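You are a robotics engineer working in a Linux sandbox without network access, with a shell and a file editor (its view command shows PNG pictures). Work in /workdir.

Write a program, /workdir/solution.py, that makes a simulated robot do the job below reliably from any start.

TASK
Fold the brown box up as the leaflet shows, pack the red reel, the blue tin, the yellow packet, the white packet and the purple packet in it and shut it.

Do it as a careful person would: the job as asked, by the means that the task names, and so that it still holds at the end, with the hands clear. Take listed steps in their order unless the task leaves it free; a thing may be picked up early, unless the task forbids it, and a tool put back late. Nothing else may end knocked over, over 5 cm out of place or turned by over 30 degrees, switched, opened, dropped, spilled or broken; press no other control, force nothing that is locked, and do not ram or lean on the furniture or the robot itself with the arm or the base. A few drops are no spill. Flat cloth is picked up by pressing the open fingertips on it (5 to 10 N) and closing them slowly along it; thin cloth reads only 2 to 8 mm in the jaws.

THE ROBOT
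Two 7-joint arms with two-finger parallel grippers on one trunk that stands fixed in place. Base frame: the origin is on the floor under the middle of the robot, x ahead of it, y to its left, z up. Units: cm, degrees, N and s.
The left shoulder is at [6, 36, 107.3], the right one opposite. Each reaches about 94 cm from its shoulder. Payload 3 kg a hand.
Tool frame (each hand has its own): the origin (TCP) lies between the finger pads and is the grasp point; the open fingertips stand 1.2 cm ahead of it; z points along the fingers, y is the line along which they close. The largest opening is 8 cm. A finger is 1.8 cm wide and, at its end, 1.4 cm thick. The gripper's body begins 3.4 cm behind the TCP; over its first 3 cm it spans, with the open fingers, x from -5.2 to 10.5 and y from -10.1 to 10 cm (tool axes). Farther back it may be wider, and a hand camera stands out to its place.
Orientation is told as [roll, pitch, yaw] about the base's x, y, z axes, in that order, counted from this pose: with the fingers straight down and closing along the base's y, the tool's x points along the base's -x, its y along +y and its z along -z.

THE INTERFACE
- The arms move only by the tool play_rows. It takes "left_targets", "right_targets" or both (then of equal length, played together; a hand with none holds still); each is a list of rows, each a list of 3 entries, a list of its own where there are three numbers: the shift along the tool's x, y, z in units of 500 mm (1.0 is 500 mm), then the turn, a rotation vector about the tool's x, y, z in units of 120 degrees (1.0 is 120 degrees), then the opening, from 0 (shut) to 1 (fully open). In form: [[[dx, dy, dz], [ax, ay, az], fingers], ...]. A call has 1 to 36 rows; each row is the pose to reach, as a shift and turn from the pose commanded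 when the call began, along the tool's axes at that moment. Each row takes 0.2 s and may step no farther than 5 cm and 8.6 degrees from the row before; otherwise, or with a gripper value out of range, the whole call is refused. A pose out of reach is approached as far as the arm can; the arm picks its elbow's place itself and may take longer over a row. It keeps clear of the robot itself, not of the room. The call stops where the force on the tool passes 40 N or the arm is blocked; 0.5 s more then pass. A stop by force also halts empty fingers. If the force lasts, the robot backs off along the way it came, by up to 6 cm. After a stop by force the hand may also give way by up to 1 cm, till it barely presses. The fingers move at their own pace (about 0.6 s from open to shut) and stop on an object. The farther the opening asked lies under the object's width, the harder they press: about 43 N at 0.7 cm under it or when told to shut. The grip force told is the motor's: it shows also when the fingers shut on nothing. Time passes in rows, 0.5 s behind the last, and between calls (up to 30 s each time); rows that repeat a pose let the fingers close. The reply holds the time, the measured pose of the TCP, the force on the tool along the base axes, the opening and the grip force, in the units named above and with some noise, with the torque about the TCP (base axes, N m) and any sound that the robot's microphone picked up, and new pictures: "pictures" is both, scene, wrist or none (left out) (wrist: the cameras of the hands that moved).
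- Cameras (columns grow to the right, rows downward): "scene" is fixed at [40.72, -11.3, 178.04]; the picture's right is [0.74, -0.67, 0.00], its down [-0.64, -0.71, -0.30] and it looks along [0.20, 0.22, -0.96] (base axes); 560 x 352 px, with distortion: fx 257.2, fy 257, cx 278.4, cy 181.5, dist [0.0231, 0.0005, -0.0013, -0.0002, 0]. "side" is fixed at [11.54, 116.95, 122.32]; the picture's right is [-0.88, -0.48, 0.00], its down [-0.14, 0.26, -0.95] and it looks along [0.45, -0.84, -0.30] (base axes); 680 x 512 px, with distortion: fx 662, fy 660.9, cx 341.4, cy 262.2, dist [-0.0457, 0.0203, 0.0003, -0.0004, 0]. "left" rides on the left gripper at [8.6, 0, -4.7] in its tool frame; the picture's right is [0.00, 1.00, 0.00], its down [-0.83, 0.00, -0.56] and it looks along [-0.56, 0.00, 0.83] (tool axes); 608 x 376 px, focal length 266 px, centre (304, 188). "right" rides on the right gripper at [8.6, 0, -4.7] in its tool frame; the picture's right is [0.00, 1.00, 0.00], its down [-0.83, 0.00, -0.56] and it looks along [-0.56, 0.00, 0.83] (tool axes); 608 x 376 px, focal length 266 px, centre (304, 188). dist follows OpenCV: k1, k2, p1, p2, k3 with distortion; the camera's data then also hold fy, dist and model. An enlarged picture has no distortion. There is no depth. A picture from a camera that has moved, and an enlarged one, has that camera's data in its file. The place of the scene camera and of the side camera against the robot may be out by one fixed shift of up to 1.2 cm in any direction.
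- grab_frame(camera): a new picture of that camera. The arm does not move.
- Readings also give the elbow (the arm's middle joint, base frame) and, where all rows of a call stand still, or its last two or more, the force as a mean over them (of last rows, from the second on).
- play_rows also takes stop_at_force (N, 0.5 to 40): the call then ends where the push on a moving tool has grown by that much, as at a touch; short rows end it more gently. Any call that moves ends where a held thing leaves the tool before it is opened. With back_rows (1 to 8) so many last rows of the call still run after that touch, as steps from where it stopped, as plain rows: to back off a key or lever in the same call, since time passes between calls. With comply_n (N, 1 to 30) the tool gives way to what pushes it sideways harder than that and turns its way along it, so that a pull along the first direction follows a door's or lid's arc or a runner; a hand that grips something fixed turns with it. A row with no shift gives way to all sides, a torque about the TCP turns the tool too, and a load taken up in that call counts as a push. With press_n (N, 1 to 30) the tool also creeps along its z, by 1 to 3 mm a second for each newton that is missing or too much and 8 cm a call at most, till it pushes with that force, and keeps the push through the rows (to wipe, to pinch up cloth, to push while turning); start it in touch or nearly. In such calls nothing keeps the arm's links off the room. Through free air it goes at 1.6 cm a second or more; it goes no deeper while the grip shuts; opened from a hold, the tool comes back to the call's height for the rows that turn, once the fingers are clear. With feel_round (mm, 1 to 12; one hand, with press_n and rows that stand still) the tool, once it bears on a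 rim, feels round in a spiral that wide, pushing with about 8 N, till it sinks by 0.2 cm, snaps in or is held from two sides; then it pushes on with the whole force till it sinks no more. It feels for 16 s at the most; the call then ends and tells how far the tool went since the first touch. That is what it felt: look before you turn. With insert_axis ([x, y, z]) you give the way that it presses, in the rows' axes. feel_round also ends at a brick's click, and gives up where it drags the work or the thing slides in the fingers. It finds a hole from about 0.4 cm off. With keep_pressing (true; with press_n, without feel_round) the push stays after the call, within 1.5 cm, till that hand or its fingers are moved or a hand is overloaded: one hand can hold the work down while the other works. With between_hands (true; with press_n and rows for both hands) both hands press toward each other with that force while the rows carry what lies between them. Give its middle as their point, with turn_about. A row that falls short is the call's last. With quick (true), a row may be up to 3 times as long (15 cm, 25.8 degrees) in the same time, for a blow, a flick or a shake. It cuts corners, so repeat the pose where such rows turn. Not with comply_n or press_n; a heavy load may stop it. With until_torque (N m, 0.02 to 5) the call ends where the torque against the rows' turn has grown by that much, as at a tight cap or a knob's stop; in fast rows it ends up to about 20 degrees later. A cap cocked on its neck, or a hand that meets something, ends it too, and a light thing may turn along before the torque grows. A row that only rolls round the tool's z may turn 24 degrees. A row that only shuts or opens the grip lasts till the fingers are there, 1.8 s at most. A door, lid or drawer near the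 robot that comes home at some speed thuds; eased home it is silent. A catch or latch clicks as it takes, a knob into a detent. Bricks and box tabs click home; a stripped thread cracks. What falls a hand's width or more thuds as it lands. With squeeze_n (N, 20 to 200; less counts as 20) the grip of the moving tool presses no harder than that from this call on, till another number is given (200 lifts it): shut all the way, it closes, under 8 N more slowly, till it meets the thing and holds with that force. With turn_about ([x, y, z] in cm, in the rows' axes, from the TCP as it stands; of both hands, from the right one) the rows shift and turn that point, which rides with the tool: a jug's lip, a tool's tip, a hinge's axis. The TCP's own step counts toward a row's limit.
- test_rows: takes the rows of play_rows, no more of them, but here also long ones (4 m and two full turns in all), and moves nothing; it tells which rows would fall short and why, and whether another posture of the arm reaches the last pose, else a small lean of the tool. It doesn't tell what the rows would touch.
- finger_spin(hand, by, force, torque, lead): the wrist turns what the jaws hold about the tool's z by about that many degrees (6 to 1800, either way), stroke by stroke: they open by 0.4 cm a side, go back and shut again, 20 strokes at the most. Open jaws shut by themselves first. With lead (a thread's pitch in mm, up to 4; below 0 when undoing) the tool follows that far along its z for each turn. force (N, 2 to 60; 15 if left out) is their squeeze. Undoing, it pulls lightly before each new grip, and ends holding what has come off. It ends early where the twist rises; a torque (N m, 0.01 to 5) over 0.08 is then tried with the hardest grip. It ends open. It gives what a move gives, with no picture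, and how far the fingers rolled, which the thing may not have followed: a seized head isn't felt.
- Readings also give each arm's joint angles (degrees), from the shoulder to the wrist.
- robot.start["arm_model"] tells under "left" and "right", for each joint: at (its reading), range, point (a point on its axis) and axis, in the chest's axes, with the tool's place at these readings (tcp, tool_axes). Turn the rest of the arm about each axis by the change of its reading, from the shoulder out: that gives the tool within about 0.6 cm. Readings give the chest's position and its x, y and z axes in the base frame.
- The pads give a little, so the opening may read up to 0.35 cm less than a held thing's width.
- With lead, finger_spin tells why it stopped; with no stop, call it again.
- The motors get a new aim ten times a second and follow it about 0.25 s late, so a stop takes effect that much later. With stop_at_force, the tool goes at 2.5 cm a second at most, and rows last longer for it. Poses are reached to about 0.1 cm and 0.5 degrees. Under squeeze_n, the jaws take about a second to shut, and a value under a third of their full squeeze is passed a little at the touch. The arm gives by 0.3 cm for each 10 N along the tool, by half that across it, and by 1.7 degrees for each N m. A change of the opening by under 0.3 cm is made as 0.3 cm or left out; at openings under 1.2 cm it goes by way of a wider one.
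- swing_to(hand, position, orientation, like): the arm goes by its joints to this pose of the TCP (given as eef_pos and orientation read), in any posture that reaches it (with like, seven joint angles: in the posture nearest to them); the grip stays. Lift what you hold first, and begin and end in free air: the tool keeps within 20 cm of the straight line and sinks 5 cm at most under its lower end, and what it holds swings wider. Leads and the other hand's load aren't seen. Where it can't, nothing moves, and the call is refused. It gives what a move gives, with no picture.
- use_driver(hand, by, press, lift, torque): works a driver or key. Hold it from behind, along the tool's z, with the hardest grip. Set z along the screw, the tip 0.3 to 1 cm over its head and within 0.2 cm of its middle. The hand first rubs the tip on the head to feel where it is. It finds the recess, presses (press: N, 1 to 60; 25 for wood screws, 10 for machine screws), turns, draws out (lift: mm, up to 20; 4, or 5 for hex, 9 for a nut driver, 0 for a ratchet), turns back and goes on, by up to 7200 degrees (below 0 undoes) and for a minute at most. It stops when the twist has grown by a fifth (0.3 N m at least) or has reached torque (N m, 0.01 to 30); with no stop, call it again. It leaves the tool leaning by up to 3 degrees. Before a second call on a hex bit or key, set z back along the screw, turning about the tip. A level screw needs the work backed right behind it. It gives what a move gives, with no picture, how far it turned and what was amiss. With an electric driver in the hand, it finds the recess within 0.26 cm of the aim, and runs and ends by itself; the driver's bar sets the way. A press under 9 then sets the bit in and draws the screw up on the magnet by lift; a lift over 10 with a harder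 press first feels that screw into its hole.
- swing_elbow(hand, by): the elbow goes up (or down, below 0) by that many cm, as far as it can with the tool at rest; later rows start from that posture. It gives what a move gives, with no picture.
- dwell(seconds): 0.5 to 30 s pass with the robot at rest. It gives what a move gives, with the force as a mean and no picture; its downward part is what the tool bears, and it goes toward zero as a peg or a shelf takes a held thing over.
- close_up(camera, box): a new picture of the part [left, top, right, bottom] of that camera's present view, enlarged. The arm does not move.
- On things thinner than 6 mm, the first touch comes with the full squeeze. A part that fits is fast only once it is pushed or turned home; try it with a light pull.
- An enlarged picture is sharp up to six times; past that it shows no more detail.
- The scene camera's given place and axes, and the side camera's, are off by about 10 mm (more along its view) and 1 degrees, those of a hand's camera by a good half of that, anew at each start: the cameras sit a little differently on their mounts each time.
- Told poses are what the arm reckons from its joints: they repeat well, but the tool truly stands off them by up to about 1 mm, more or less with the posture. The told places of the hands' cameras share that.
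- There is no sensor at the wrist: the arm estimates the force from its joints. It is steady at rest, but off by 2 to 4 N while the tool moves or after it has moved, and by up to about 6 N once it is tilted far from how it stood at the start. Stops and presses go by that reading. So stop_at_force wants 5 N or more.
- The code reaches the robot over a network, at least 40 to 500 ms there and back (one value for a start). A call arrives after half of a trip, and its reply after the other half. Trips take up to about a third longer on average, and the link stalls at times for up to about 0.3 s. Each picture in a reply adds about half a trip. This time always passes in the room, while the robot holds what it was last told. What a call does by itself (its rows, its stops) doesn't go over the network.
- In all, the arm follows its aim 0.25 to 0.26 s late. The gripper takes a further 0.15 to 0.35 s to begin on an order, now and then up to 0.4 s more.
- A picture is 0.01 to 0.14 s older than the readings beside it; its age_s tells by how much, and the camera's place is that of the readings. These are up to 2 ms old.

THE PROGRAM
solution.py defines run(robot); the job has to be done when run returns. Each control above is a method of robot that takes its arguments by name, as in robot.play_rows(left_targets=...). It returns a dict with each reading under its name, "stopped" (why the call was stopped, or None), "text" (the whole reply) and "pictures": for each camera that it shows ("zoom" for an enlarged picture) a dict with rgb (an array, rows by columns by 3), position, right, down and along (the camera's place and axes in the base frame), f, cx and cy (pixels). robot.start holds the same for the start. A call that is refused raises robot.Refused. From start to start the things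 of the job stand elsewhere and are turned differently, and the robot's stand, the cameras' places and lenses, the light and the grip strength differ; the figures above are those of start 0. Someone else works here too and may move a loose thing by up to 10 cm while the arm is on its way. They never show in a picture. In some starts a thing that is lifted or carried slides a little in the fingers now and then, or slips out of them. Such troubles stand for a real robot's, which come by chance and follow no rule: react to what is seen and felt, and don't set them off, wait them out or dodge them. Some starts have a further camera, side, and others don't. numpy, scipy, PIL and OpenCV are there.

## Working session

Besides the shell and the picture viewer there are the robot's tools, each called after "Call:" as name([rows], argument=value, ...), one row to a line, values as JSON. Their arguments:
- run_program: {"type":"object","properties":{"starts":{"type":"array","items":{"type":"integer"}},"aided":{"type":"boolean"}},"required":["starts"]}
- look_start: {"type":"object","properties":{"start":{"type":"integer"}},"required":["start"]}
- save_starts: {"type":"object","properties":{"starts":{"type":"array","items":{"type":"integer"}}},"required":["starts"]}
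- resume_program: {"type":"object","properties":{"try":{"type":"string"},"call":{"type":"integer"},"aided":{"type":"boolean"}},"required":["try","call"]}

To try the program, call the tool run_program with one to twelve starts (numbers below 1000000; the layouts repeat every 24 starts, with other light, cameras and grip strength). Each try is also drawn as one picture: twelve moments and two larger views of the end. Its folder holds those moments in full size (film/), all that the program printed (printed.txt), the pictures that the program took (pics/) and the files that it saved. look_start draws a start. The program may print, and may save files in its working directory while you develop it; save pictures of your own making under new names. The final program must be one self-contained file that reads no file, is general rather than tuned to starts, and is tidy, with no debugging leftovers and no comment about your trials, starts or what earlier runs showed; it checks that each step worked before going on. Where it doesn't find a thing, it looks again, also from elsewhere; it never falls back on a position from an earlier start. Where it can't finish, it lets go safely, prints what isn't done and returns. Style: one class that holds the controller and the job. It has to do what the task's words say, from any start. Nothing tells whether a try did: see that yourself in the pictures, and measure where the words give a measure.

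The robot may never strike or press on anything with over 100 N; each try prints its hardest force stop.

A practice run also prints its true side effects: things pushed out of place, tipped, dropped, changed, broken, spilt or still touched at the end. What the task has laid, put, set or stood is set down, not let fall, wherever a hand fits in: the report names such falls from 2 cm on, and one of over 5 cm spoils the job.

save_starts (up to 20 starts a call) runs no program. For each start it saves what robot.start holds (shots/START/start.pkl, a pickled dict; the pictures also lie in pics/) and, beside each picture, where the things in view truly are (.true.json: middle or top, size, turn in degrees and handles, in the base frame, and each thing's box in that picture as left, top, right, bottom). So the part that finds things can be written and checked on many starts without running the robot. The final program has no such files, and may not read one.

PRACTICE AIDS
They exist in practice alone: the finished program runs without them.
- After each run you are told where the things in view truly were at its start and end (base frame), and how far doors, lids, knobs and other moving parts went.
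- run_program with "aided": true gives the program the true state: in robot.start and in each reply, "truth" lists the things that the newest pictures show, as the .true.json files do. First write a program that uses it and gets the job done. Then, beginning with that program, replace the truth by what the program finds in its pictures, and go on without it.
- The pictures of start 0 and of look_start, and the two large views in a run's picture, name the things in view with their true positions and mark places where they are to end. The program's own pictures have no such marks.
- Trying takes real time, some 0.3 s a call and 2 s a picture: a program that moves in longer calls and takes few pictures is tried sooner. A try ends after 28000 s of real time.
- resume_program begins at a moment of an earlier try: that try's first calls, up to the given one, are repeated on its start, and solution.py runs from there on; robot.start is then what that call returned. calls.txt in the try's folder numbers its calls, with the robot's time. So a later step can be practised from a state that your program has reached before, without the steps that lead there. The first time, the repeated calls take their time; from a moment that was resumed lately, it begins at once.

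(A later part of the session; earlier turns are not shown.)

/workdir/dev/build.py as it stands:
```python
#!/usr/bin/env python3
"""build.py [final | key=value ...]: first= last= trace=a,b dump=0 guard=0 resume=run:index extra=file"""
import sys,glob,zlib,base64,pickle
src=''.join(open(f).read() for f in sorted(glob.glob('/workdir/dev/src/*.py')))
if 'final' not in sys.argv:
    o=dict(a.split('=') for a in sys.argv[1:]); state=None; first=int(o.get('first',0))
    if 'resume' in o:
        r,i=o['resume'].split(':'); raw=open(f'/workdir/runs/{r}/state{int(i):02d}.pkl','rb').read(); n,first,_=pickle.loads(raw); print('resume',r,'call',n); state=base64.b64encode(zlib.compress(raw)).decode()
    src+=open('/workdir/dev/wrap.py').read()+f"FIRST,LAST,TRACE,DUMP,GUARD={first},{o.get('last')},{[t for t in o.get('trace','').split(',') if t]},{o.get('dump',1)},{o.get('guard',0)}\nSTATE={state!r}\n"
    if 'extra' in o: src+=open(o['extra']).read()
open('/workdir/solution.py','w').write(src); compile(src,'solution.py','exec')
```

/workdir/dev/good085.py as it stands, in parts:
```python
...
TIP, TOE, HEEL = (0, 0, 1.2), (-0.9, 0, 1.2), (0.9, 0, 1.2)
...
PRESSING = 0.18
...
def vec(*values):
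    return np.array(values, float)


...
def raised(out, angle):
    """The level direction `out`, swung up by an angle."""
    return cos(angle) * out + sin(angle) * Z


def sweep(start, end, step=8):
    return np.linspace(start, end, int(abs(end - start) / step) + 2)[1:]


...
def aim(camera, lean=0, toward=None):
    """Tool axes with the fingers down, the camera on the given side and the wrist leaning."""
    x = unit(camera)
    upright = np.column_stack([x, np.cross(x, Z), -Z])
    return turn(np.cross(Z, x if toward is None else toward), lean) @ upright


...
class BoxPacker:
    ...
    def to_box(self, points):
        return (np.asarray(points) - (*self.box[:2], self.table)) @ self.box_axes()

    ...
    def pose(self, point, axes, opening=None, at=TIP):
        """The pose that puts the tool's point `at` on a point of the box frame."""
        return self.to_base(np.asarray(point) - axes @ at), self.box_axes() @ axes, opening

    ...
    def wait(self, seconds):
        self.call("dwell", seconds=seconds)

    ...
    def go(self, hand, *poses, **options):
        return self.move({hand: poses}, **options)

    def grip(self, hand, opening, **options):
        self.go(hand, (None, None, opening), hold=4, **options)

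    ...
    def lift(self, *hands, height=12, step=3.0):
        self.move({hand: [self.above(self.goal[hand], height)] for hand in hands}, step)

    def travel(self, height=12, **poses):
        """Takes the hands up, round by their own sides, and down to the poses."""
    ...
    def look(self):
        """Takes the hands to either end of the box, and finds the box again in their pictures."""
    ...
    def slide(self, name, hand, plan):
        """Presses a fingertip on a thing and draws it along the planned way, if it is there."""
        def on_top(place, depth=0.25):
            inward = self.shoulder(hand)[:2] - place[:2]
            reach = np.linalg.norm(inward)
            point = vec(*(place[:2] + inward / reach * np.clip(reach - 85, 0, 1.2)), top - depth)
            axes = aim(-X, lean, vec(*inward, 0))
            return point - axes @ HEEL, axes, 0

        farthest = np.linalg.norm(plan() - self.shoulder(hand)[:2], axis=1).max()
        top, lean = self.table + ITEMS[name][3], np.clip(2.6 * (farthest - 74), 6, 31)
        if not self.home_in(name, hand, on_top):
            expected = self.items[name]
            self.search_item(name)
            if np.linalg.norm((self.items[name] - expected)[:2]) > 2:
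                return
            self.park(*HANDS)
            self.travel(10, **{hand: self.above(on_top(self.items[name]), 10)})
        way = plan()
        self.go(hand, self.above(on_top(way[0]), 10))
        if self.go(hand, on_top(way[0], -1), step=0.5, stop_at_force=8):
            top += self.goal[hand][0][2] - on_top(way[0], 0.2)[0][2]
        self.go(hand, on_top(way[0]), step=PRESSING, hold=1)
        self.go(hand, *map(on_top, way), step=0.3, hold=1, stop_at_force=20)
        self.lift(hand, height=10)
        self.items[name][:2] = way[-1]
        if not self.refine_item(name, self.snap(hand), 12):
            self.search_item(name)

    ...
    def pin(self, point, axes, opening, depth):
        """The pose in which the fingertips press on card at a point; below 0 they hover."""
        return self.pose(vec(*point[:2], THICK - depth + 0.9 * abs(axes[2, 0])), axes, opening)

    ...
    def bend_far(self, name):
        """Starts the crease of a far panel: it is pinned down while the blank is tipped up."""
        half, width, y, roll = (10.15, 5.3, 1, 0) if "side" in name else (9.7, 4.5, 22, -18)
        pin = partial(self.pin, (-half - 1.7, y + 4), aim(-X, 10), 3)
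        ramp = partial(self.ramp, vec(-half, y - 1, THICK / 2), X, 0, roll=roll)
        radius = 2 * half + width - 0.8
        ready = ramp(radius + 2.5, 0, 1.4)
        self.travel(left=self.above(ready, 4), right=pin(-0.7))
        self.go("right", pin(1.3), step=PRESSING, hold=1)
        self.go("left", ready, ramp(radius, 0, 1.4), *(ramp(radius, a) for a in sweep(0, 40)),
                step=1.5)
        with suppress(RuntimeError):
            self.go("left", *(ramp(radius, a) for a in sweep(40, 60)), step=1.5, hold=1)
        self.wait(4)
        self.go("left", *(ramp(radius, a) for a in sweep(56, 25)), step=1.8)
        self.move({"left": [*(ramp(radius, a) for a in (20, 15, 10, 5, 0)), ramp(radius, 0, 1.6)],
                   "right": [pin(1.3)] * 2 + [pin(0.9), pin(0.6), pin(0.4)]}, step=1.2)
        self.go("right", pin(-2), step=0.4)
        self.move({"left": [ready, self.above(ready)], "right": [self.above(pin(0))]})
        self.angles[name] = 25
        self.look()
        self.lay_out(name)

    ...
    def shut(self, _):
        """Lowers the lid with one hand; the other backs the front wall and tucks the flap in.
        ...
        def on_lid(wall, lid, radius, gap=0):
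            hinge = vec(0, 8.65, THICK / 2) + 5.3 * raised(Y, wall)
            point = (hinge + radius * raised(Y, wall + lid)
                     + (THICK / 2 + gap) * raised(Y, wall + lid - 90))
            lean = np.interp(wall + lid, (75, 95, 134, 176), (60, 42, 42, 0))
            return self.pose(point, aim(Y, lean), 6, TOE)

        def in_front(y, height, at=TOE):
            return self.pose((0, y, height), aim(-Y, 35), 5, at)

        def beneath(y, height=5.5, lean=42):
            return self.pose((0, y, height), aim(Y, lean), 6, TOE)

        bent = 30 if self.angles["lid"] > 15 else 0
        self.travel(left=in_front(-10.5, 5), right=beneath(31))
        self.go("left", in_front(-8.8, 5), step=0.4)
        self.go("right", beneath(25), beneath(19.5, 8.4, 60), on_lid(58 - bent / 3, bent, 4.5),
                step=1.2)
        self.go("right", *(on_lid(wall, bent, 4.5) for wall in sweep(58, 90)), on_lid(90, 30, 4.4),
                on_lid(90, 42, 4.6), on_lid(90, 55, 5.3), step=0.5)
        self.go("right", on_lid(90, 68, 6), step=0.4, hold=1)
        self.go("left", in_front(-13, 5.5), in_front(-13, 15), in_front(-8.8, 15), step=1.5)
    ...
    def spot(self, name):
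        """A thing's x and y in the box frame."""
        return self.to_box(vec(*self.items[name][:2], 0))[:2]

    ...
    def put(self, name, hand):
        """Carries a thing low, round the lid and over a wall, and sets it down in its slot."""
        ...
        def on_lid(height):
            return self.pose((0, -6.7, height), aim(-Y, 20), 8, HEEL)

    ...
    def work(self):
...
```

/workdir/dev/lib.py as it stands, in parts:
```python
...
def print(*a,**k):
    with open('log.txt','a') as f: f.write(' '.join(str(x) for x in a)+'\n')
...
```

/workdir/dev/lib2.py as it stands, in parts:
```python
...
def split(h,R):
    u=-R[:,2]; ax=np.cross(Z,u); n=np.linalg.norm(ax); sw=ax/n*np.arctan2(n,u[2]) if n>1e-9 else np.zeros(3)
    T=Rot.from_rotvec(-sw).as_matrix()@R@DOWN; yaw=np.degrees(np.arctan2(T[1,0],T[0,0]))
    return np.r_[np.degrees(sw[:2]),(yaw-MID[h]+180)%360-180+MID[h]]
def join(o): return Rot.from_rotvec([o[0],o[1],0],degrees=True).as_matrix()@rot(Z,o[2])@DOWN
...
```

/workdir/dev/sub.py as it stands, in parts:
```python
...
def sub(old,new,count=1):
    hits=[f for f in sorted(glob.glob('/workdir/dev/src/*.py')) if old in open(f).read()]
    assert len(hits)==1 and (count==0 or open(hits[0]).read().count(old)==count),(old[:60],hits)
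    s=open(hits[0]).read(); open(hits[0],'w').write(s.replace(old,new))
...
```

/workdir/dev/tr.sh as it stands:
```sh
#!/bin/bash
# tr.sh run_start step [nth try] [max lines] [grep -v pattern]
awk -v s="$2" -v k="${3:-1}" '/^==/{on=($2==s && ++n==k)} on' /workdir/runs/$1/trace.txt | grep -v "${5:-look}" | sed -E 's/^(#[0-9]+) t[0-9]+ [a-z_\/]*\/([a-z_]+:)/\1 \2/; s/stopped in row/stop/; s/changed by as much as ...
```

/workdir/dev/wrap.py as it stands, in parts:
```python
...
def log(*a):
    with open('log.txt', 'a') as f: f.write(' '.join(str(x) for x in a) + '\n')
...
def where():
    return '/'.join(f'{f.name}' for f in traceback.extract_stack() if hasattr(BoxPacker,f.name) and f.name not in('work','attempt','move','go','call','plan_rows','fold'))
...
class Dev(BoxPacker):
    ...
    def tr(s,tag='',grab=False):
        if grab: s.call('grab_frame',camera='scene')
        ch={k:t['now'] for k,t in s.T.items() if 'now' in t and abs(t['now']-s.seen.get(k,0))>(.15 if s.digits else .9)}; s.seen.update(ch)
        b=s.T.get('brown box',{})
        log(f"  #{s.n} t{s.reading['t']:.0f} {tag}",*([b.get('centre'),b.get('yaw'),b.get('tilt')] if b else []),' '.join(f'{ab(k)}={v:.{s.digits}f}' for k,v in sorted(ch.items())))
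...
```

```bash
cd /workdir && for r in 086_start218 087_start218; do python3 - $r <<'E'
import sys
L=[l.split() for l in open(f'runs/{sys.argv[1]}/calls.txt')]
d=[i for i,l in enumerate(L) if l[3]=='dwell'][7]
print(sys.argv[1],L[d][:2],' '.join(f"{L[i][3][0]}{float(L[i][1])-float(L[i-1][1]):.1f}" for i in range(d-9,d+27)))
E
done; cat dev/sub.py; cat dev/x_fault.py | head -50; cat dev/x_abort.py
```

```text
086_start218 ['220', '514.0'] p2.5 p2.6 p1.0 p1.0 p2.3 p2.2 p1.8 p4.2 p2.4 d3.5 p1.9 p3.4 p2.8 p2.9 p1.4 p3.2 p3.6 p2.6 p2.8 p2.5 p1.4 p3.2 p3.6 p2.0 p2.6 p3.8 s2.6 g0.1 g0.2 g0.1 p4.5 p1.8 p2.0 p2.6 p3.0 p4.4
087_start218 ['193', '456.7'] p4.0 p1.6 p1.8 p1.6 p1.2 p3.2 p1.8 p4.2 p1.8 d3.6 p3.7 p3.4 p2.8 p2.7 p1.4 p3.2 p3.6 p2.6 p2.8 p2.8 p1.4 p3.2 p3.6 p2.6 p2.8 p2.8 p1.4 p3.2 p3.6 p2.6 p2.8 p2.7 p1.4 p3.2 p3.6 p2.6
import glob
def sub(old,new,count=1):
    hits=[f for f in sorted(glob.glob('/workdir/dev/src/*.py')) if old in open(f).read()]
    assert len(hits)==1 and (count==0 or open(hits[0]).read().count(old)==count),(old[:60],hits)
    s=open(hits[0]).read(); open(hits[0],'w').write(s.replace(old,new))
def cut(start,end,new):
    """replace from `start` up to (not including) `end`"""
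    hits=[f for f in sorted(glob.glob('/workdir/dev/src/*.py')) if start in open(f).read()]
    assert len(hits)==1,(start,hits)
    s=open(hits[0]).read(); i=s.index(start); j=s.index(end,i+1) if end else len(s); open(hits[0],'w').write(s[:i]+new+s[j:])

def MAIN(d):
    rng=np.random.default_rng(int(abs(d.T['brown box']['centre'][0]*1000+d.T['brown box']['centre'][1]*10))+1)
    drops=set(rng.choice(list(ITEMS),3,replace=False)); aborts={'shut the box':int(rng.integers(4,11))}
    log('  FAULTS !',*drops,aborts); go=d.go; check=d.check_grip; cnt={}
    def go2(h,*p,**k):
        w=where()
        if d.step in aborts and not any(x in w for x in('look','lay_out','withdraw')):
            cnt[d.step]=cnt.get(d.step,0)+1
            if cnt[d.step]==aborts[d.step]: raise RuntimeError('injected')
        return go(h,*p,**k)
    def check2(name,h):
        check(name,h)
        if name not in drops or not where().endswith('put'): return
        drops.discard(name); p=d.to_box(d.goal[h][0]+d.goal[h][1]@TIP); A=d.box_axes().T@d.goal[h][1]
        if h=='left': p[1]=rng.uniform(-11,-1.7)
        else: p[0]=rng.uniform(-12,p[0])
        d.carrying=None; A=turn(Z,rng.uniform(-10,10))@A; v=np.array((0,1.,0) if h=='left' else (1.,0,0)); go(h,d.pose(p-3*v,A)); go(h,d.pose(p-2.9*v,A,8),d.pose(p+2*v,A,8),step=1); d.wait(1); t=d.T[name]
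        log(f'  DROP ! {name} at {p[:2]} ->',d.to_box(t['centre']).round(1),t['yaw'],t['tilt']); raise RuntimeError('dropped')
    d.go=go2; d.check_grip=check2; d.work()

def MAIN(d):
    k=int(abs(d.T['brown box']['centre'][0]*10+d.T['brown box']['centre'][1]*10)+.5)%4
    at={0:0,1:4,2:4,3:7}[k]; log('  FAULTS ! abort',at); go=d.go; cnt=[0]
    def go2(h,*p,**k):
        if where().endswith('shut') or where().endswith('shut/go2'):
            cnt[0]+=1
            if cnt[0]==at: raise RuntimeError('injected')
        return go(h,*p,**k)
    d.go=go2; d.work()
```

```bash
cd /workdir && sed -n '200,222p' runs/086_start218/calls.txt | awk '{printf "%s:%s ",$1,$2}'; echo; sed -n '176,195p' runs/087_start218/calls.txt | awk '{printf "%s:%s ",$1,$2}'; echo; W=140 dev/tr.sh 087_start218 8 1 16 | tail -11; cat > solution.py <<'E'
def run(robot):
    T={}
    for c in ('scene','left','right'):
        r=robot.grab_frame(camera=c)
        for t in r['truth']: T[t['name']]=t
    print({k[10:]:t['now'] for k,t in T.items() if 'now' in t and abs(t['now'])>3},T.get('brown box'))
    for h in ('left','right'): print([r[h+k] for k in('_eef_pos','_orientation','_contact_force','_width')])
E
```

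```text
200:459.1 201:461.7 202:463.1 203:470.1 204:472.9 205:476.7 206:478.5 207:483.1 208:487.1 209:488.7 210:490.5 211:493.0 212:495.6 213:496.6 214:497.6 215:499.9 216:502.1 217:503.9 218:508.1 219:510.5 220:514.0 221:515.9 222:519.3 
176:408.6 177:410.0 178:417.0 179:419.8 180:423.6 181:425.6 182:427.4 183:431.9 184:435.9 185:437.5 186:439.3 187:440.9 188:442.1 189:445.3 190:447.1 191:451.3 192:453.1 193:456.7 194:460.4 195:463.8 
#176 t409 roll_front:1169 R(-10.1,6.3,1.3) F2,-1,-1 w0.3 e38 B51.0,1.9,74.2,178,0 BaWa=2 lSi=90
#177 t410 roll_front:1170 R(-10.2,6.2,1.3) F4,1,14 w0.3 e37 
#178 t417 roll_front:1175 L(8.9,-12.2,9.2) F0,1,2 w0.0 e34 B50.9,1.8,74.2,179,0 FrWa=66 InWa=7 lFrEa=88 rFrEa=86 WaTo=7
#179 t420 roll_front:1177 L(9.0,-22.3,4.9) F2,1,1 w0.0 e34 B51.0,1.9,74.2,179,0 FrWa=31 InWa=1 lFrEa=85 rFrEa=84 WaTo=1
#180 t424 travel:326 L(3.2,-23.1,10.9) F1,1,1 w0.0 e11 
#181 swing:387 L(3.2,-23.1,10.9) F2,1,1 w0.0 e30 
#182 t427 travel:333 L(3.2,-23.1,3.7) F1,0,1 w0.0 e30 
#183 t432 roll_front:1179 L(3.2,-13.3,8.9) F1,-1,0 w5.5 e27 FrWa=81 InWa=5 lFrEa=89 rFrEa=88 WaTo=6
#184 t436 roll_front:1181 L(3.2,-7.4,5.7) F2,3,7 w5.6 e27 B51.0,1.9,74.1,179,0 FrWa=90 InWa=13 rFrEa=97 WaTo=58
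#185 t438 roll_front:1182 L(3.2,-7.2,5.1) F2,3,5 w5.6 e27 WaTo=67
#186 t439 roll_front:1183 L(3.2,-7.9,4.8) F4,3,7 w5.6 e9 FrWa=86 rFrEa=89 rSi=90 WaTo=93
```

Call:
resume_program(try="086_start218", call=217, aided=true)

```text
start 218: the program crashed; ended at 501 s after 3 calls; force stops 1, the hardest at 46 N; side effects: parcel left side is still touched; picture: runs/088_start218/film.png
truly, at the start (base frame, cm): brown box middle [65.5, -5.1, 74.1], turned 163.0 degrees; red reel middle [54.5, 26.0, 74.9], turned -163.0 degrees; brown box inside top [65.5, -5.3, 74.3], turned 163.0 degrees; blue tin middle [71.3, 38.0, 74.9], turned 32.0 degrees; yellow packet middle [85.9, 16.3, 74.9], turned 38.0 degrees; white packet middle [70.6, -45.6, 74.8], turned -75.0 degrees; purple packet middle [56.9, -49.0, 74.9], turned 76.0 degrees; brown box right lid wing middle [47.7, -23.1, 74.1], turned to 0.0 degrees (shut 90.0, open 0.0); brown box right back ear middle [50.0, -12.1, 74.1], turned to 0.0 degrees (shut 90.0, open 0.0); brown box lid middle [59.0, -26.3, 74.1], turned to 0.0 degrees (shut 90.0, open 0.0); brown box back wall middle [62.2, -15.9, 74.1], turned to -0.0 degrees (shut 90.0, open 0.0); brown box right front ear middle [56.6, 9.4, 74.1], turned to -0.0 degrees (shut 90.0, open 0.0); brown box lid flap middle [55.9, -36.2, 74.1], turned to 0.0 degrees (shut 90.0, open 0.0); brown box wall top middle [69.8, 8.6, 74.1], turned to -0.0 degrees (shut 90.0, open 0.0); brown box inner wall middle [70.6, 11.4, 74.1], turned to -0.0 degrees (shut 90.0, open 0.0); brown box right side middle [53.3, -1.3, 74.1], turned to 0.0 degrees (shut 90.0, open 0.0)
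truly, at the end (base frame, cm): brown box middle [50.3, 2.4, 74.3], turned 180.0 degrees; red reel middle [60.8, 28.6, 74.9], turned -163.0 degrees; brown box inside top [50.3, 2.3, 74.5], turned 180.0 degrees; blue tin middle [71.3, 38.0, 74.9], turned 32.0 degrees; yellow packet middle [78.6, 16.9, 74.9], turned 38.0 degrees; white packet middle [70.6, -45.6, 74.8], turned -75.0 degrees; purple packet middle [56.9, -49.0, 74.9], turned 76.0 degrees; brown box left back ear middle [57.5, -6.1, 76.8], turned to 88.0 degrees (shut 90.0, open 0.0); brown box front wall middle [50.4, 13.8, 74.6], turned to 0.4 degrees (shut 90.0, open 0.0); brown box left side middle [60.5, 2.3, 77.0], turned to 90.1 degrees (shut 90.0, open 0.0); brown box wall top middle [50.4, 16.7, 74.8], turned to 33.4 degrees (shut 90.0, open 0.0); brown box right front ear middle [39.9, 13.7, 77.2], turned to -1.0 degrees (shut 90.0, open 0.0); brown box inner wall middle [50.5, 19.1, 76.5], turned to -0.0 degrees (shut 90.0, open 0.0); brown box right side middle [39.8, 2.5, 77.0], turned to 82.6 degrees (shut 90.0, open 0.0); brown box back wall middle [50.2, -8.9, 74.2], turned to 2.3 degrees (shut 90.0, open 0.0); brown box left front ear middle [61.0, 13.5, 77.2], turned to -8.5 degrees (shut 90.0, open 0.0)
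truly, parts that move: brown box right lid wing turns from 90 (shut) to 0 (open) degrees: 0 at the start, 0 to 0 on the way, 0 at the end; brown box right back ear turns from 90 (shut) to 0 (open) degrees: 0 at the start, -14.8 to 0 on the way, -0.7 at the end; brown box lid turns from 90 (shut) to 0 (open) degrees: 0 at the start, -2.8 to 6.7 on the way, -2.5 at the end; brown box back wall turns from 90 (shut) to 0 (open) degrees: -0 at the start, -0 to 25.2 on the way, 2.3 at the end; brown box right front ear turns from 90 (shut) to 0 (open) degrees: -0 at the start, -14.9 to -0 on the way, -1 at the end; brown box lid flap turns from 90 (shut) to 0 (open) degrees: 0 at the start, 0 to 0 on the way, 0 at the end; brown box wall top turns from 90 (shut) to 0 (open) degrees: -0 at the start, -0 to 33.4 on the way, 33.4 at the end; brown box inner wall turns from 90 (shut) to 0 (open) degrees: -0 at the start, -0 to 0.1 on the way, -0 at the end
{'left back ear': 88.0, 'left side': 90.1, 'wall top': 33.4, 'right side': 82.6, 'left front ear': -8.5} {'name': 'brown box', 'centre': [50.3, 2.4, 74.3], 'size': [20.3, 17.3, 0.3], 'yaw': 180.0, 'tilt': 1, 'foot_top_z': [74.0, 74.6]}
Traceback (most recent call last):
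  File "solution.py", line 7, in run
    for h in ('left','right'): print([r[h+k] for k in('_eef_pos','_orientation','_contact_force','_width')])
                                      ~^^^^^
KeyError: 'left_eef_pos'
```

```bash
cd /workdir && cp dev/good085.py solution.py && python3 - <<'E'
import sys; sys.path.insert(0,'dev')
from sub import *
sub('''        def beneath(y, height=5.5, lean=42):
            return self.pose((0, y, height), aim(Y, lean), 6, TOE)

        bent = 30 if self.angles["lid"] > 15 else 0
        self.travel(left=in_front(-10.5, 5), right=beneath(31))
        self.go("left", in_front(-8.8, 5), step=0.4)
        self.go("right", beneath(25), beneath(19.5, 8.4, 60), on_lid(58 - bent / 3, bent, 4.5),
                step=1.2)
        self.go("right", *(on_lid(wall, bent, 4.5) for wall in sweep(58, 90)), on_lid(90, 30, 4.4),
                on_lid(90, 42, 4.6), on_lid(90, 55, 5.3), step=0.5)
''','''        def beneath(angle, radius=19.5):
            lean = np.interp(angle, (14, 26), (44, 60))
            return self.pose(8.65 * Y + radius * raised(Y, angle), aim(Y, lean), 6, TOE)

        start, bent = (48, 30) if self.angles["lid"] > 15 else (70, 0)
        self.travel(left=in_front(-10.5, 5), right=beneath(13, 24))
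        self.go("left", in_front(-8.8, 5), step=0.4)
        self.go("right", beneath(14), *map(beneath, sweep(14, 70)), on_lid(start, bent, 4.5),
                step=1.2)
        self.go("right", *(on_lid(wall, bent, 4.5) for wall in sweep(start, 90)),
                on_lid(90, 30, 4.4), on_lid(90, 42, 4.6), on_lid(90, 55, 5.3), step=0.5)
''')
sub('''        half, width, y, roll = (10.15, 5.3, 1, 0) if "side" in name else (9.7, 4.5, 22, -18)
''','''        half, width, y, roll, depth = ((10.15, 5.3, 1, 0, 1.3) if "side" in name
                                       else (9.7, 4.5, 22, -18, 1.15))
''')
sub('self.go("right", pin(1.3), step=PRESSING, hold=1)','self.go("right", pin(depth), step=PRESSING, hold=1)')
sub('"right": [pin(1.3)] * 2 +','"right": [pin(depth)] * 2 +')
sub('''        """Presses a fingertip on a thing and draws it along the planned way, if it is there."""
''','''        """Presses a fingertip on a thing and draws it along the planned way, if it is there.

        Behind the folded box the hand is turned round, or its camera would come down on the card.
        """
''')
sub('''            axes = aim(-X, lean, vec(*inward, 0))
            return point - axes @ HEEL, axes, 0

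''','''            axes = aim(X if behind else -X, lean, vec(*inward, 0))
            return point - axes @ (TOE if behind else HEEL), axes, 0

        x, y = self.spot(name)
        behind = self.angles and -24 < x < 0 and -11 < y < 31
''')
E
cat > dev/x_lid.py <<'E'

def MAIN(d):
    """drop a right-hand thing beside the lid; press the lid down before shutting; abort in shut"""
    seed=int(abs(d.T['brown box']['centre'][0]*1000+d.T['brown box']['centre'][1]*10))+1; rng=np.random.default_rng(seed)
    drops={rng.choice(['white packet','purple packet'])}; low=[0,4.5,7,0][seed//7%4]; at=0 if low else int(rng.choice([0,4,7]))
    log('  FAULTS !',*drops,'press',low,'abort',at); go=d.go; put=d.put; shut=d.shut; cnt=[0]; done=[]
    def go2(h,*p,**k):
        if where().endswith('shut'):
            cnt[0]+=1
            if cnt[0]==at: raise RuntimeError('injected')
        return go(h,*p,**k)
    def put2(name,h):
        x,y,_=d.to_box(d.goal[h][0])
        if name not in drops or h!='right' or y<4: return put(name,h)
        drops.discard(name); A=aim(-X); p=np.array((rng.uniform(-19,-16.5),rng.uniform(2,27),7.5))
        go(h,d.pose((min(x,-10),max(y,30),3.6),A),d.pose((-17.5,26,7.5),A),d.pose(p,A),step=2.5); d.carrying=None; go(h,d.pose(p*(1,1,.3),A)); go(h,(None,None,8)); d.wait(1); t=d.T[name]
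        log(f'  DROP ! {name} at {p[:2]} ->',d.to_box(t['centre']).round(1),t['yaw'],t['tilt']); raise RuntimeError('dropped')
    def shut2(n):
        if low and not done:
            done.append(1); P=lambda z:d.pose((0,18,z),aim(X),0); P=lambda z:d.pose((0,19,z),aim(X,-20,Y),0)
            A=aim(Y); Q=lambda y,z,w:d.pose((0,y,z),A,w); d.travel(right=Q(25.5,19,4),left=d.pose((0,-8.3,7),aim(X),3)); go('left',d.pose((0,-8.3,2.6),aim(X)),step=.5); d.grip('left',0); go('right',Q(25.5,14,4),Q(27,10,4),Q(28.5,low,4),step=.5); d.wait(3); go('right',Q(27,10,4),Q(26.5,22,4),step=1); d.grip('left',3); d.lift('left'); d.look(); d.tr('pressed !',True)
        return shut(n)
    d.go=go2; d.put=put2; d.shut=shut2; d.work()
E
python3 dev/build.py dump=0 extra=dev/x_lid.py && awk 'length>100' dev/src/*.py | wc -l; diff -r dev/src084 dev/src | grep -c '^[<>]'; grep -h "^== 10" -A40 runs/087_start2{01,13,16}/log.txt | grep -o "lLiWi=[0-9]*" | head -12 | tr '\n' ' '
```

```text
0
33
lLiWi=24 lLiWi=97 lLiWi=24 lLiWi=96 lLiWi=24 lLiWi=96 
```

Call:
run_program(starts=[203,224,225,226,228,229], aided=true)

```text
start 203: the program ran to its end; ended at 1368 s after 563 calls; force stops 1, the hardest at 43 N; side effects: none; picture: runs/089_start203/film.png
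truly, at the start (base frame, cm): brown box middle [64.5, 11.7, 74.1], turned 176.0 degrees; red reel middle [70.8, 39.1, 74.9], turned 61.0 degrees; brown box inside top [64.5, 11.5, 74.3], turned 176.0 degrees; blue tin middle [50.8, 50.3, 74.9], turned -101.0 degrees; yellow packet middle [84.8, 42.5, 74.9], turned 101.0 degrees; white packet middle [73.2, -29.2, 74.8], turned -129.0 degrees; purple packet middle [55.2, -41.6, 74.9], turned 6.0 degrees; brown box right lid wing middle [51.4, -10.0, 74.1], turned to 0.0 degrees (shut 90.0, open 0.0); brown box lid middle [63.2, -10.4, 74.1], turned to 0.0 degrees (shut 90.0, open 0.0); brown box lid flap middle [62.5, -20.7, 74.1], turned to 0.0 degrees (shut 90.0, open 0.0); brown box right back ear middle [51.1, 1.3, 74.1], turned to 0.0 degrees (shut 90.0, open 0.0); brown box back wall middle [63.8, 0.4, 74.1], turned to -0.0 degrees (shut 90.0, open 0.0); brown box inner wall middle [65.6, 28.9, 74.1], turned to -0.0 degrees (shut 90.0, open 0.0); brown box wall top middle [65.4, 26.0, 74.1], turned to -0.0 degrees (shut 90.0, open 0.0); brown box front wall middle [65.2, 23.0, 74.1], turned to -0.0 degrees (shut 90.0, open 0.0); brown box right front ear middle [52.5, 23.7, 74.1], turned to -0.0 degrees (shut 90.0, open 0.0)
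truly, at the end (base frame, cm): brown box middle [57.6, 6.9, 74.1], turned 180.0 degrees; red reel middle [61.8, 2.1, 75.2], turned 5.0 degrees; brown box inside top [57.6, 6.7, 74.3], turned 180.0 degrees; blue tin middle [53.3, 2.1, 75.2], turned -145.0 degrees; yellow packet middle [52.1, 9.8, 75.2], turned 90.0 degrees; white packet middle [56.5, 8.7, 75.1], turned 89.0 degrees; purple packet middle [63.0, 9.8, 75.2], turned -90.0 degrees; brown box wall top middle [57.7, 15.2, 79.5], turned to 86.9 degrees (shut 90.0, open 0.0); brown box lid flap middle [57.7, 14.4, 77.3], turned to 87.6 degrees (shut 90.0, open 0.0); brown box front wall middle [57.7, 15.5, 76.8], turned to 89.5 degrees (shut 90.0, open 0.0); brown box inner wall middle [57.7, 14.8, 76.9], turned to 92.3 degrees (shut 90.0, open 0.0); brown box left front ear middle [64.9, 15.2, 76.8], turned to 89.6 degrees (shut 90.0, open 0.0); brown box right front ear middle [50.5, 15.2, 76.8], turned to 89.6 degrees (shut 90.0, open 0.0); brown box lid middle [57.6, 6.2, 79.5], turned to 92.1 degrees (shut 90.0, open 0.0); brown box left lid wing middle [67.1, 6.5, 77.4], turned to 97.6 degrees (shut 90.0, open 0.0); brown box left side middle [67.8, 6.8, 76.8], turned to 90.3 degrees (shut 90.0, open 0.0)
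truly, parts that move: brown box right lid wing turns from 90 (shut) to 0 (open) degrees: 0 at the start, 0 to 161.1 on the way, 94.7 at the end; brown box lid turns from 90 (shut) to 0 (open) degrees: 0 at the start, -1.9 to 92.1 on the way, 92.1 at the end; brown box lid flap turns from 90 (shut) to 0 (open) degrees: 0 at the start, 0 to 137.1 on the way, 87.6 at the end; brown box right back ear turns from 90 (shut) to 0 (open) degrees: 0 at the start, -25.3 to 162.6 on the way, 90.7 at the end; brown box back wall turns from 90 (shut) to 0 (open) degrees: -0 at the start, -0 to 90.7 on the way, 87.6 at the end; brown box inner wall turns from 90 (shut) to 0 (open) degrees: -0 at the start, -0 to 109.5 on the way, 92.3 at the end; brown box wall top turns from 90 (shut) to 0 (open) degrees: -0 at the start, -0 to 97.6 on the way, 86.9 at the end; brown box front wall turns from 90 (shut) to 0 (open) degrees: -0 at the start, -0.6 to 90.6 on the way, 89.5 at the end
The box is folded, packed and shut.

start 224: the program ran to its end; ended at 1441 s after 587 calls; force stops 1, the hardest at 40 N; side effects: none; picture: runs/089_start224/film.png
truly, at the start (base frame, cm): brown box middle [61.9, 3.7, 74.1], turned -153.0 degrees; red reel middle [60.6, 33.4, 74.9], turned -113.0 degrees; brown box inside top [62.0, 3.5, 74.3], turned -153.0 degrees; blue tin middle [72.0, 31.1, 74.9], turned 172.0 degrees; yellow packet middle [79.8, 27.7, 74.9], turned 117.0 degrees; white packet middle [53.6, -22.0, 74.8], turned -155.0 degrees; purple packet middle [59.4, -37.6, 74.9], turned -49.0 degrees; brown box right back ear middle [55.5, -12.1, 74.1], turned to 0.0 degrees (shut 90.0, open 0.0); brown box inner wall middle [54.1, 19.1, 74.1], turned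 to -0.0 degrees (shut 90.0, open 0.0); brown box right lid wing middle [61.5, -21.7, 74.1], turned to 0.0 degrees (shut 90.0, open 0.0); brown box wall top middle [55.4, 16.5, 74.1], turned to -0.0 degrees (shut 90.0, open 0.0); brown box front wall middle [56.8, 13.8, 74.1], turned to -0.0 degrees (shut 90.0, open 0.0); brown box right side middle [50.4, -2.1, 74.1], turned to 0.0 degrees (shut 90.0, open 0.0); brown box right front ear middle [45.4, 8.0, 74.1], turned to -0.0 degrees (shut 90.0, open 0.0); brown box back wall middle [67.0, -6.4, 74.1], turned to -0.0 degrees (shut 90.0, open 0.0); brown box lid middle [71.8, -16.1, 74.1], turned to 0.0 degrees (shut 90.0, open 0.0)
truly, at the end (base frame, cm): brown box middle [57.3, 8.0, 74.1], turned -179.0 degrees; red reel middle [61.6, 3.4, 75.2], turned -153.0 degrees; brown box inside top [57.3, 7.8, 74.3], turned -179.0 degrees; blue tin middle [53.0, 3.1, 75.2], turned 130.0 degrees; yellow packet middle [51.8, 10.7, 75.2], turned 90.0 degrees; white packet middle [56.2, 9.5, 75.1], turned 90.0 degrees; purple packet middle [62.7, 10.8, 75.2], turned -89.0 degrees; brown box wall top middle [57.3, 16.3, 79.5], turned to 87.3 degrees (shut 90.0, open 0.0); brown box lid flap middle [57.3, 15.5, 77.3], turned to 87.5 degrees (shut 90.0, open 0.0); brown box front wall middle [57.3, 16.6, 76.8], turned to 89.5 degrees (shut 90.0, open 0.0); brown box inner wall middle [57.3, 15.9, 76.9], turned to 91.9 degrees (shut 90.0, open 0.0); brown box left front ear middle [64.5, 16.4, 76.8], turned to 89.6 degrees (shut 90.0, open 0.0); brown box right front ear middle [50.1, 16.2, 76.8], turned to 89.6 degrees (shut 90.0, open 0.0); brown box lid middle [57.4, 7.2, 79.5], turned to 92.2 degrees (shut 90.0, open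 0.0); brown box left lid wing middle [66.9, 7.7, 77.4], turned to 95.2 degrees (shut 90.0, open 0.0); brown box left side middle [67.5, 8.1, 76.8], turned to 90.3 degrees (shut 90.0, open 0.0)
truly, parts that move: brown box right back ear turns from 90 (shut) to 0 (open) degrees: 0 at the start, -23.9 to 160.1 on the way, 89.5 at the end; brown box inner wall turns from 90 (shut) to 0 (open) degrees: -0 at the start, -0 to 109.4 on the way, 91.9 at the end; brown box right lid wing turns from 90 (shut) to 0 (open) degrees: 0 at the start, 0 to 161.8 on the way, 95 at the end; brown box wall top turns from 90 (shut) to 0 (open) degrees: -0 at the start, -0 to 98.6 on the way, 87.3 at the end; brown box front wall turns from 90 (shut) to 0 (open) degrees: -0 at the start, -0.6 to 90.7 on the way, 89.5 at the end; brown box right side turns from 90 (shut) to 0 (open) degrees: 0 at the start, 0 to 144.9 on the way, 90.4 at the end; brown box right front ear turns from 90 (shut) to 0 (open) degrees: -0 at the start, -23.9 to 144.1 on the way, 89.6 at the end; brown box back wall turns from 90 (shut) to 0 (open) degrees: -0 at the start, -0 to 90.6 on the way, 87.6 at the end
The box is folded, packed and shut.

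start 225: the program ran to its end; ended at 1404 s after 550 calls; force stops 1, the hardest at 43 N; side effects: none; picture: runs/089_start225/film.png
truly, at the start (base frame, cm): brown box middle [66.5, 3.1, 74.1], turned 153.0 degrees; red reel middle [76.9, 34.7, 74.9], turned -82.0 degrees; brown box inside top [66.4, 2.9, 74.3], turned 153.0 degrees; blue tin middle [93.0, 42.9, 74.9], turned 72.0 degrees; yellow packet middle [64.1, 34.8, 74.9], turned -116.0 degrees; white packet middle [90.7, -40.4, 74.8], turned -73.0 degrees; purple packet middle [64.8, -38.3, 74.9], turned -97.0 degrees; brown box lid middle [56.5, -16.7, 74.1], turned to -0.0 degrees (shut 90.0, open 0.0); brown box left lid wing middle [66.8, -22.3, 74.1], turned to 0.0 degrees (shut 90.0, open 0.0); brown box back wall middle [61.3, -7.0, 74.1], turned to -0.0 degrees (shut 90.0, open 0.0); brown box lid flap middle [51.8, -25.9, 74.1], turned to 0.0 degrees (shut 90.0, open 0.0); brown box left back ear middle [72.8, -12.8, 74.1], turned to 0.0 degrees (shut 90.0, open 0.0); brown box right lid wing middle [45.8, -11.6, 74.1], turned to 0.0 degrees (shut 90.0, open 0.0); brown box right front ear middle [60.2, 18.9, 74.1], turned to -0.0 degrees (shut 90.0, open 0.0); brown box right back ear middle [50.0, -1.2, 74.1], turned to 0.0 degrees (shut 90.0, open 0.0); brown box right side middle [55.0, 8.9, 74.1], turned to 0.0 degrees (shut 90.0, open 0.0)
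truly, at the end (base frame, cm): brown box middle [62.7, 2.5, 74.1], turned 180.0 degrees; red reel middle [66.7, -2.2, 75.2], turned -122.0 degrees; brown box inside top [62.7, 2.4, 74.3], turned 180.0 degrees; blue tin middle [58.2, -2.3, 75.2], turned 30.0 degrees; yellow packet middle [56.9, 5.4, 75.2], turned -90.0 degrees; white packet middle [61.4, 4.2, 75.1], turned 90.0 degrees; purple packet middle [67.9, 5.7, 75.2], turned 92.0 degrees; brown box wall top middle [62.7, 10.9, 79.5], turned to 88.2 degrees (shut 90.0, open 0.0); brown box lid flap middle [62.7, 10.1, 77.4], turned to 87.8 degrees (shut 90.0, open 0.0); brown box front wall middle [62.7, 11.2, 76.8], turned to 89.5 degrees (shut 90.0, open 0.0); brown box inner wall middle [62.7, 10.5, 76.9], turned to 91.1 degrees (shut 90.0, open 0.0); brown box left front ear middle [69.9, 10.9, 76.8], turned to 89.6 degrees (shut 90.0, open 0.0); brown box right front ear middle [55.5, 10.9, 76.8], turned to 89.6 degrees (shut 90.0, open 0.0); brown box lid middle [62.7, 1.8, 79.5], turned to 91.9 degrees (shut 90.0, open 0.0); brown box left lid wing middle [72.2, 2.2, 77.5], turned to 95.8 degrees (shut 90.0, open 0.0); brown box left side middle [72.8, 2.5, 76.8], turned to 90.5 degrees (shut 90.0, open 0.0)
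truly, parts that move: brown box lid turns from 90 (shut) to 0 (open) degrees: -0 at the start, -2 to 91.9 on the way, 91.9 at the end; brown box left lid wing turns from 90 (shut) to 0 (open) degrees: 0 at the start, 0 to 162.3 on the way, 95.8 at the end; brown box back wall turns from 90 (shut) to 0 (open) degrees: -0 at the start, -0 to 90.6 on the way, 87.5 at the end; brown box lid flap turns from 90 (shut) to 0 (open) degrees: 0 at the start, 0 to 134 on the way, 87.8 at the end; brown box left back ear turns from 90 (shut) to 0 (open) degrees: 0 at the start, -25.7 to 161 on the way, 93.6 at the end; brown box right lid wing turns from 90 (shut) to 0 (open) degrees: 0 at the start, 0 to 161.5 on the way, 95.2 at the end; brown box right front ear turns from 90 (shut) to 0 (open) degrees: -0 at the start, -23.5 to 145.6 on the way, 89.6 at the end; brown box right back ear turns from 90 (shut) to 0 (open) degrees: 0 at the start, -23.5 to 160.6 on the way, 89.6 at the end
The box is folded, packed and shut.

start 226: the program ran to its end; ended at 1723 s after 625 calls; force stops 2, the hardest at 40 N; side effects: none; picture: runs/089_start226/film.png
truly, at the start (base frame, cm): brown box middle [62.7, 7.9, 74.1], turned 167.0 degrees; red reel middle [82.7, 36.7, 74.9], turned -134.0 degrees; brown box inside top [62.6, 7.8, 74.3], turned 167.0 degrees; blue tin middle [65.1, 38.8, 74.9], turned 79.0 degrees; yellow packet middle [60.3, 51.4, 74.9], turned 111.0 degrees; white packet middle [59.3, -43.6, 74.8], turned -60.0 degrees; purple packet middle [80.1, -14.3, 74.9], turned -37.0 degrees; brown box right front ear middle [52.8, 21.8, 74.1], turned to -0.0 degrees (shut 90.0, open 0.0); brown box right lid wing middle [46.0, -11.2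, 74.1], turned to 0.0 degrees (shut 90.0, open 0.0); brown box right back ear middle [47.6, -0.1, 74.1], turned to 0.0 degrees (shut 90.0, open 0.0); brown box inner wall middle [66.7, 24.7, 74.1], turned to -0.0 degrees (shut 90.0, open 0.0); brown box wall top middle [66.0, 21.9, 74.1], turned to -0.0 degrees (shut 90.0, open 0.0); brown box front wall middle [65.3, 18.9, 74.1], turned to -0.0 degrees (shut 90.0, open 0.0); brown box right side middle [50.2, 10.9, 74.1], turned to 0.0 degrees (shut 90.0, open 0.0); brown box lid middle [57.6, -13.6, 74.1], turned to 0.0 degrees (shut 90.0, open 0.0); brown box back wall middle [60.1, -3.1, 74.1], turned to -0.0 degrees (shut 90.0, open 0.0)
truly, at the end (base frame, cm): brown box middle [57.5, 1.8, 74.1], turned -180.0 degrees; red reel middle [61.7, -2.7, 75.2], turned -174.0 degrees; brown box inside top [57.5, 1.7, 74.3], turned -180.0 degrees; blue tin middle [53.1, -2.9, 75.2], turned 36.0 degrees; yellow packet middle [51.9, 4.7, 75.2], turned 91.0 degrees; white packet middle [56.3, 3.6, 75.1], turned 91.0 degrees; purple packet middle [62.8, 4.9, 75.2], turned -88.0 degrees; brown box wall top middle [57.5, 10.2, 79.5], turned to 88.3 degrees (shut 90.0, open 0.0); brown box lid flap middle [57.5, 9.4, 77.3], turned to 87.7 degrees (shut 90.0, open 0.0); brown box front wall middle [57.5, 10.5, 76.8], turned to 89.5 degrees (shut 90.0, open 0.0); brown box inner wall middle [57.5, 9.8, 76.9], turned to 90.9 degrees (shut 90.0, open 0.0); brown box left front ear middle [64.7, 10.2, 76.8], turned to 89.6 degrees (shut 90.0, open 0.0); brown box right front ear middle [50.3, 10.1, 76.8], turned to 89.6 degrees (shut 90.0, open 0.0); brown box lid middle [57.5, 1.1, 79.5], turned to 92.0 degrees (shut 90.0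, open 0.0); brown box left lid wing middle [67.0, 1.5, 77.5], turned to 96.2 degrees (shut 90.0, open 0.0); brown box left side middle [67.7, 1.9, 76.8], turned to 90.4 degrees (shut 90.0, open 0.0)
truly, parts that move: brown box right front ear turns from 90 (shut) to 0 (open) degrees: -0 at the start, -25.4 to 144.4 on the way, 89.6 at the end; brown box right lid wing turns from 90 (shut) to 0 (open) degrees: 0 at the start, 0 to 161.6 on the way, 93.9 at the end; brown box right back ear turns from 90 (shut) to 0 (open) degrees: 0 at the start, -25.3 to 161 on the way, 89.6 at the end; brown box inner wall turns from 90 (shut) to 0 (open) degrees: -0 at the start, -0 to 109.1 on the way, 90.9 at the end; brown box wall top turns from 90 (shut) to 0 (open) degrees: -0 at the start, -0 to 97.7 on the way, 88.3 at the end; brown box front wall turns from 90 (shut) to 0 (open) degrees: -0 at the start, -0.6 to 90.7 on the way, 89.5 at the end; brown box right side turns from 90 (shut) to 0 (open) degrees: 0 at the start, 0 to 145.4 on the way, 90.7 at the end; brown box lid turns from 90 (shut) to 0 (open) degrees: 0 at the start, -1.8 to 92 on the way, 92 at the end
The box is folded, packed and shut.

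start 228: the program ran to its end; ended at 1267 s after 513 calls; force stops 0; side effects: none; picture: runs/089_start228/film.png
truly, at the start (base frame, cm): brown box middle [64.2, 13.2, 74.1], turned -165.0 degrees; red reel middle [84.5, 26.2, 74.9], turned 49.0 degrees; brown box inside top [64.3, 13.0, 74.3], turned -165.0 degrees; blue tin middle [78.5, 42.3, 74.9], turned 65.0 degrees; yellow packet middle [63.8, 41.1, 74.9], turned 60.0 degrees; white packet middle [75.9, -33.2, 74.8], turned 137.0 degrees; purple packet middle [67.2, -46.8, 74.9], turned -180.0 degrees; brown box right lid wing middle [58.6, -11.5, 74.1], turned to 0.0 degrees (shut 90.0, open 0.0); brown box lid flap middle [72.5, -18.2, 74.1], turned to 0.0 degrees (shut 90.0, open 0.0); brown box lid middle [69.9, -8.2, 74.1], turned to 0.0 degrees (shut 90.0, open 0.0); brown box inner wall middle [59.8, 29.9, 74.1], turned to -0.0 degrees (shut 90.0, open 0.0); brown box right front ear middle [49.0, 20.8, 74.1], turned to -0.0 degrees (shut 90.0, open 0.0); brown box wall top middle [60.5, 27.0, 74.1], turned to -0.0 degrees (shut 90.0, open 0.0); brown box front wall middle [61.3, 24.2, 74.1], turned to -0.0 degrees (shut 90.0, open 0.0); brown box right back ear middle [54.7, -1.0, 74.1], turned to 0.0 degrees (shut 90.0, open 0.0); brown box back wall middle [67.1, 2.3, 74.1], turned to -0.0 degrees (shut 90.0, open 0.0)
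truly, at the end (base frame, cm): brown box middle [57.5, 2.6, 74.1], turned -179.0 degrees; red reel middle [61.8, -1.8, 75.2], turned 9.0 degrees; brown box inside top [57.5, 2.5, 74.3], turned -179.0 degrees; blue tin middle [53.0, -2.3, 75.2], turned 22.0 degrees; yellow packet middle [51.7, 5.5, 75.2], turned 91.0 degrees; white packet middle [56.1, 4.4, 75.1], turned -89.0 degrees; purple packet middle [62.7, 5.7, 75.2], turned 92.0 degrees; brown box wall top middle [57.4, 11.0, 79.5], turned to 87.7 degrees (shut 90.0, open 0.0); brown box lid flap middle [57.4, 10.2, 77.3], turned to 87.5 degrees (shut 90.0, open 0.0); brown box front wall middle [57.4, 11.3, 76.8], turned to 89.5 degrees (shut 90.0, open 0.0); brown box inner wall middle [57.4, 10.6, 76.9], turned to 91.5 degrees (shut 90.0, open 0.0); brown box left front ear middle [64.6, 11.1, 76.8], turned to 89.6 degrees (shut 90.0, open 0.0); brown box right front ear middle [50.2, 10.9, 76.8], turned to 89.6 degrees (shut 90.0, open 0.0); brown box lid middle [57.5, 1.9, 79.5], turned to 92.2 degrees (shut 90.0, open 0.0); brown box left lid wing middle [67.1, 2.4, 77.4], turned to 94.6 degrees (shut 90.0, open 0.0); brown box left side middle [67.7, 2.8, 76.8], turned to 90.2 degrees (shut 90.0, open 0.0)
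truly, parts that move: brown box right lid wing turns from 90 (shut) to 0 (open) degrees: 0 at the start, 0 to 162.1 on the way, 95.3 at the end; brown box lid flap turns from 90 (shut) to 0 (open) degrees: 0 at the start, 0 to 134.1 on the way, 87.5 at the end; brown box lid turns from 90 (shut) to 0 (open) degrees: 0 at the start, -2.9 to 92.2 on the way, 92.2 at the end; brown box inner wall turns from 90 (shut) to 0 (open) degrees: -0 at the start, -0 to 109.2 on the way, 91.5 at the end; brown box right front ear turns from 90 (shut) to 0 (open) degrees: -0 at the start, -24.2 to 145.3 on the way, 89.6 at the end; brown box wall top turns from 90 (shut) to 0 (open) degrees: -0 at the start, -0 to 97.8 on the way, 87.7 at the end; brown box front wall turns from 90 (shut) to 0 (open) degrees: -0 at the start, -0 to 90.7 on the way, 89.5 at the end; brown box right back ear turns from 90 (shut) to 0 (open) degrees: 0 at the start, -24.1 to 161.8 on the way, 89.9 at the end
The box is folded, packed and shut.

start 229: the program ran to its end; ended at 1363 s after 537 calls; force stops 1, the hardest at 46 N; side effects: none; picture: runs/089_start229/film.png
truly, at the start (base frame, cm): brown box middle [67.5, -7.8, 74.1], turned 161.0 degrees; red reel middle [56.0, 31.1, 74.9], turned -145.0 degrees; brown box inside top [67.4, -7.9, 74.3], turned 161.0 degrees; blue tin middle [65.7, 26.3, 74.9], turned -126.0 degrees; yellow packet middle [82.6, 18.7, 74.9], turned -12.0 degrees; white packet middle [70.5, -48.4, 74.8], turned -119.0 degrees; purple packet middle [93.1, -41.9, 74.9], turned 47.0 degrees; brown box right front ear middle [59.0, 7.0, 74.1], turned to -0.0 degrees (shut 90.0, open 0.0); brown box right lid wing middle [49.1, -25.3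, 74.1], turned to 0.0 degrees (shut 90.0, open 0.0); brown box inner wall middle [73.0, 8.6, 74.1], turned to -0.0 degrees (shut 90.0, open 0.0); brown box wall top middle [72.1, 5.8, 74.1], turned to -0.0 degrees (shut 90.0, open 0.0); brown box right back ear middle [51.7, -14.3, 74.1], turned to 0.0 degrees (shut 90.0, open 0.0); brown box front wall middle [71.1, 3.0, 74.1], turned to -0.0 degrees (shut 90.0, open 0.0); brown box lid middle [60.4, -28.7, 74.1], turned to 0.0 degrees (shut 90.0, open 0.0); brown box lid flap middle [57.0, -38.5, 74.1], turned to 0.0 degrees (shut 90.0, open 0.0); brown box right side middle [55.3, -3.6, 74.1], turned to 0.0 degrees (shut 90.0, open 0.0)
truly, at the end (base frame, cm): brown box middle [57.3, 2.2, 74.1], turned 179.0 degrees; red reel middle [61.2, -2.7, 75.2], turned 170.0 degrees; brown box inside top [57.3, 2.0, 74.3], turned 179.0 degrees; blue tin middle [52.7, -2.4, 75.2], turned -172.0 degrees; yellow packet middle [51.6, 5.0, 75.2], turned -90.0 degrees; white packet middle [56.0, 4.1, 75.1], turned 90.0 degrees; purple packet middle [62.6, 5.1, 75.2], turned 90.0 degrees; brown box wall top middle [57.4, 10.5, 79.5], turned to 88.0 degrees (shut 90.0, open 0.0); brown box lid flap middle [57.4, 9.7, 77.3], turned to 87.6 degrees (shut 90.0, open 0.0); brown box front wall middle [57.4, 10.8, 76.8], turned to 89.5 degrees (shut 90.0, open 0.0); brown box inner wall middle [57.4, 10.1, 76.9], turned to 91.2 degrees (shut 90.0, open 0.0); brown box left front ear middle [64.6, 10.4, 76.8], turned to 89.6 degrees (shut 90.0, open 0.0); brown box right front ear middle [50.2, 10.6, 76.8], turned to 89.6 degrees (shut 90.0, open 0.0); brown box lid middle [57.3, 1.5, 79.5], turned to 92.1 degrees (shut 90.0, open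 0.0); brown box left lid wing middle [66.8, 1.7, 77.4], turned to 95.6 degrees (shut 90.0, open 0.0); brown box left side middle [67.4, 2.0, 76.8], turned to 90.5 degrees (shut 90.0, open 0.0)
truly, parts that move: brown box right front ear turns from 90 (shut) to 0 (open) degrees: -0 at the start, -25.4 to 146 on the way, 89.6 at the end; brown box right lid wing turns from 90 (shut) to 0 (open) degrees: 0 at the start, 0 to 162.2 on the way, 93.4 at the end; brown box inner wall turns from 90 (shut) to 0 (open) degrees: -0 at the start, -0 to 109.2 on the way, 91.2 at the end; brown box wall top turns from 90 (shut) to 0 (open) degrees: -0 at the start, -0 to 97.7 on the way, 88 at the end; brown box right back ear turns from 90 (shut) to 0 (open) degrees: 0 at the start, -25.4 to 161.1 on the way, 89.5 at the end; brown box front wall turns from 90 (shut) to 0 (open) degrees: -0 at the start, -0 to 90.6 on the way, 89.5 at the end; brown box lid turns from 90 (shut) to 0 (open) degrees: 0 at the start, -2 to 92.1 on the way, 92.1 at the end; brown box lid flap turns from 90 (shut) to 0 (open) degrees: 0 at the start, 0 to 135.7 on the way, 87.6 at the end
The box is folded, packed and shut.
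```

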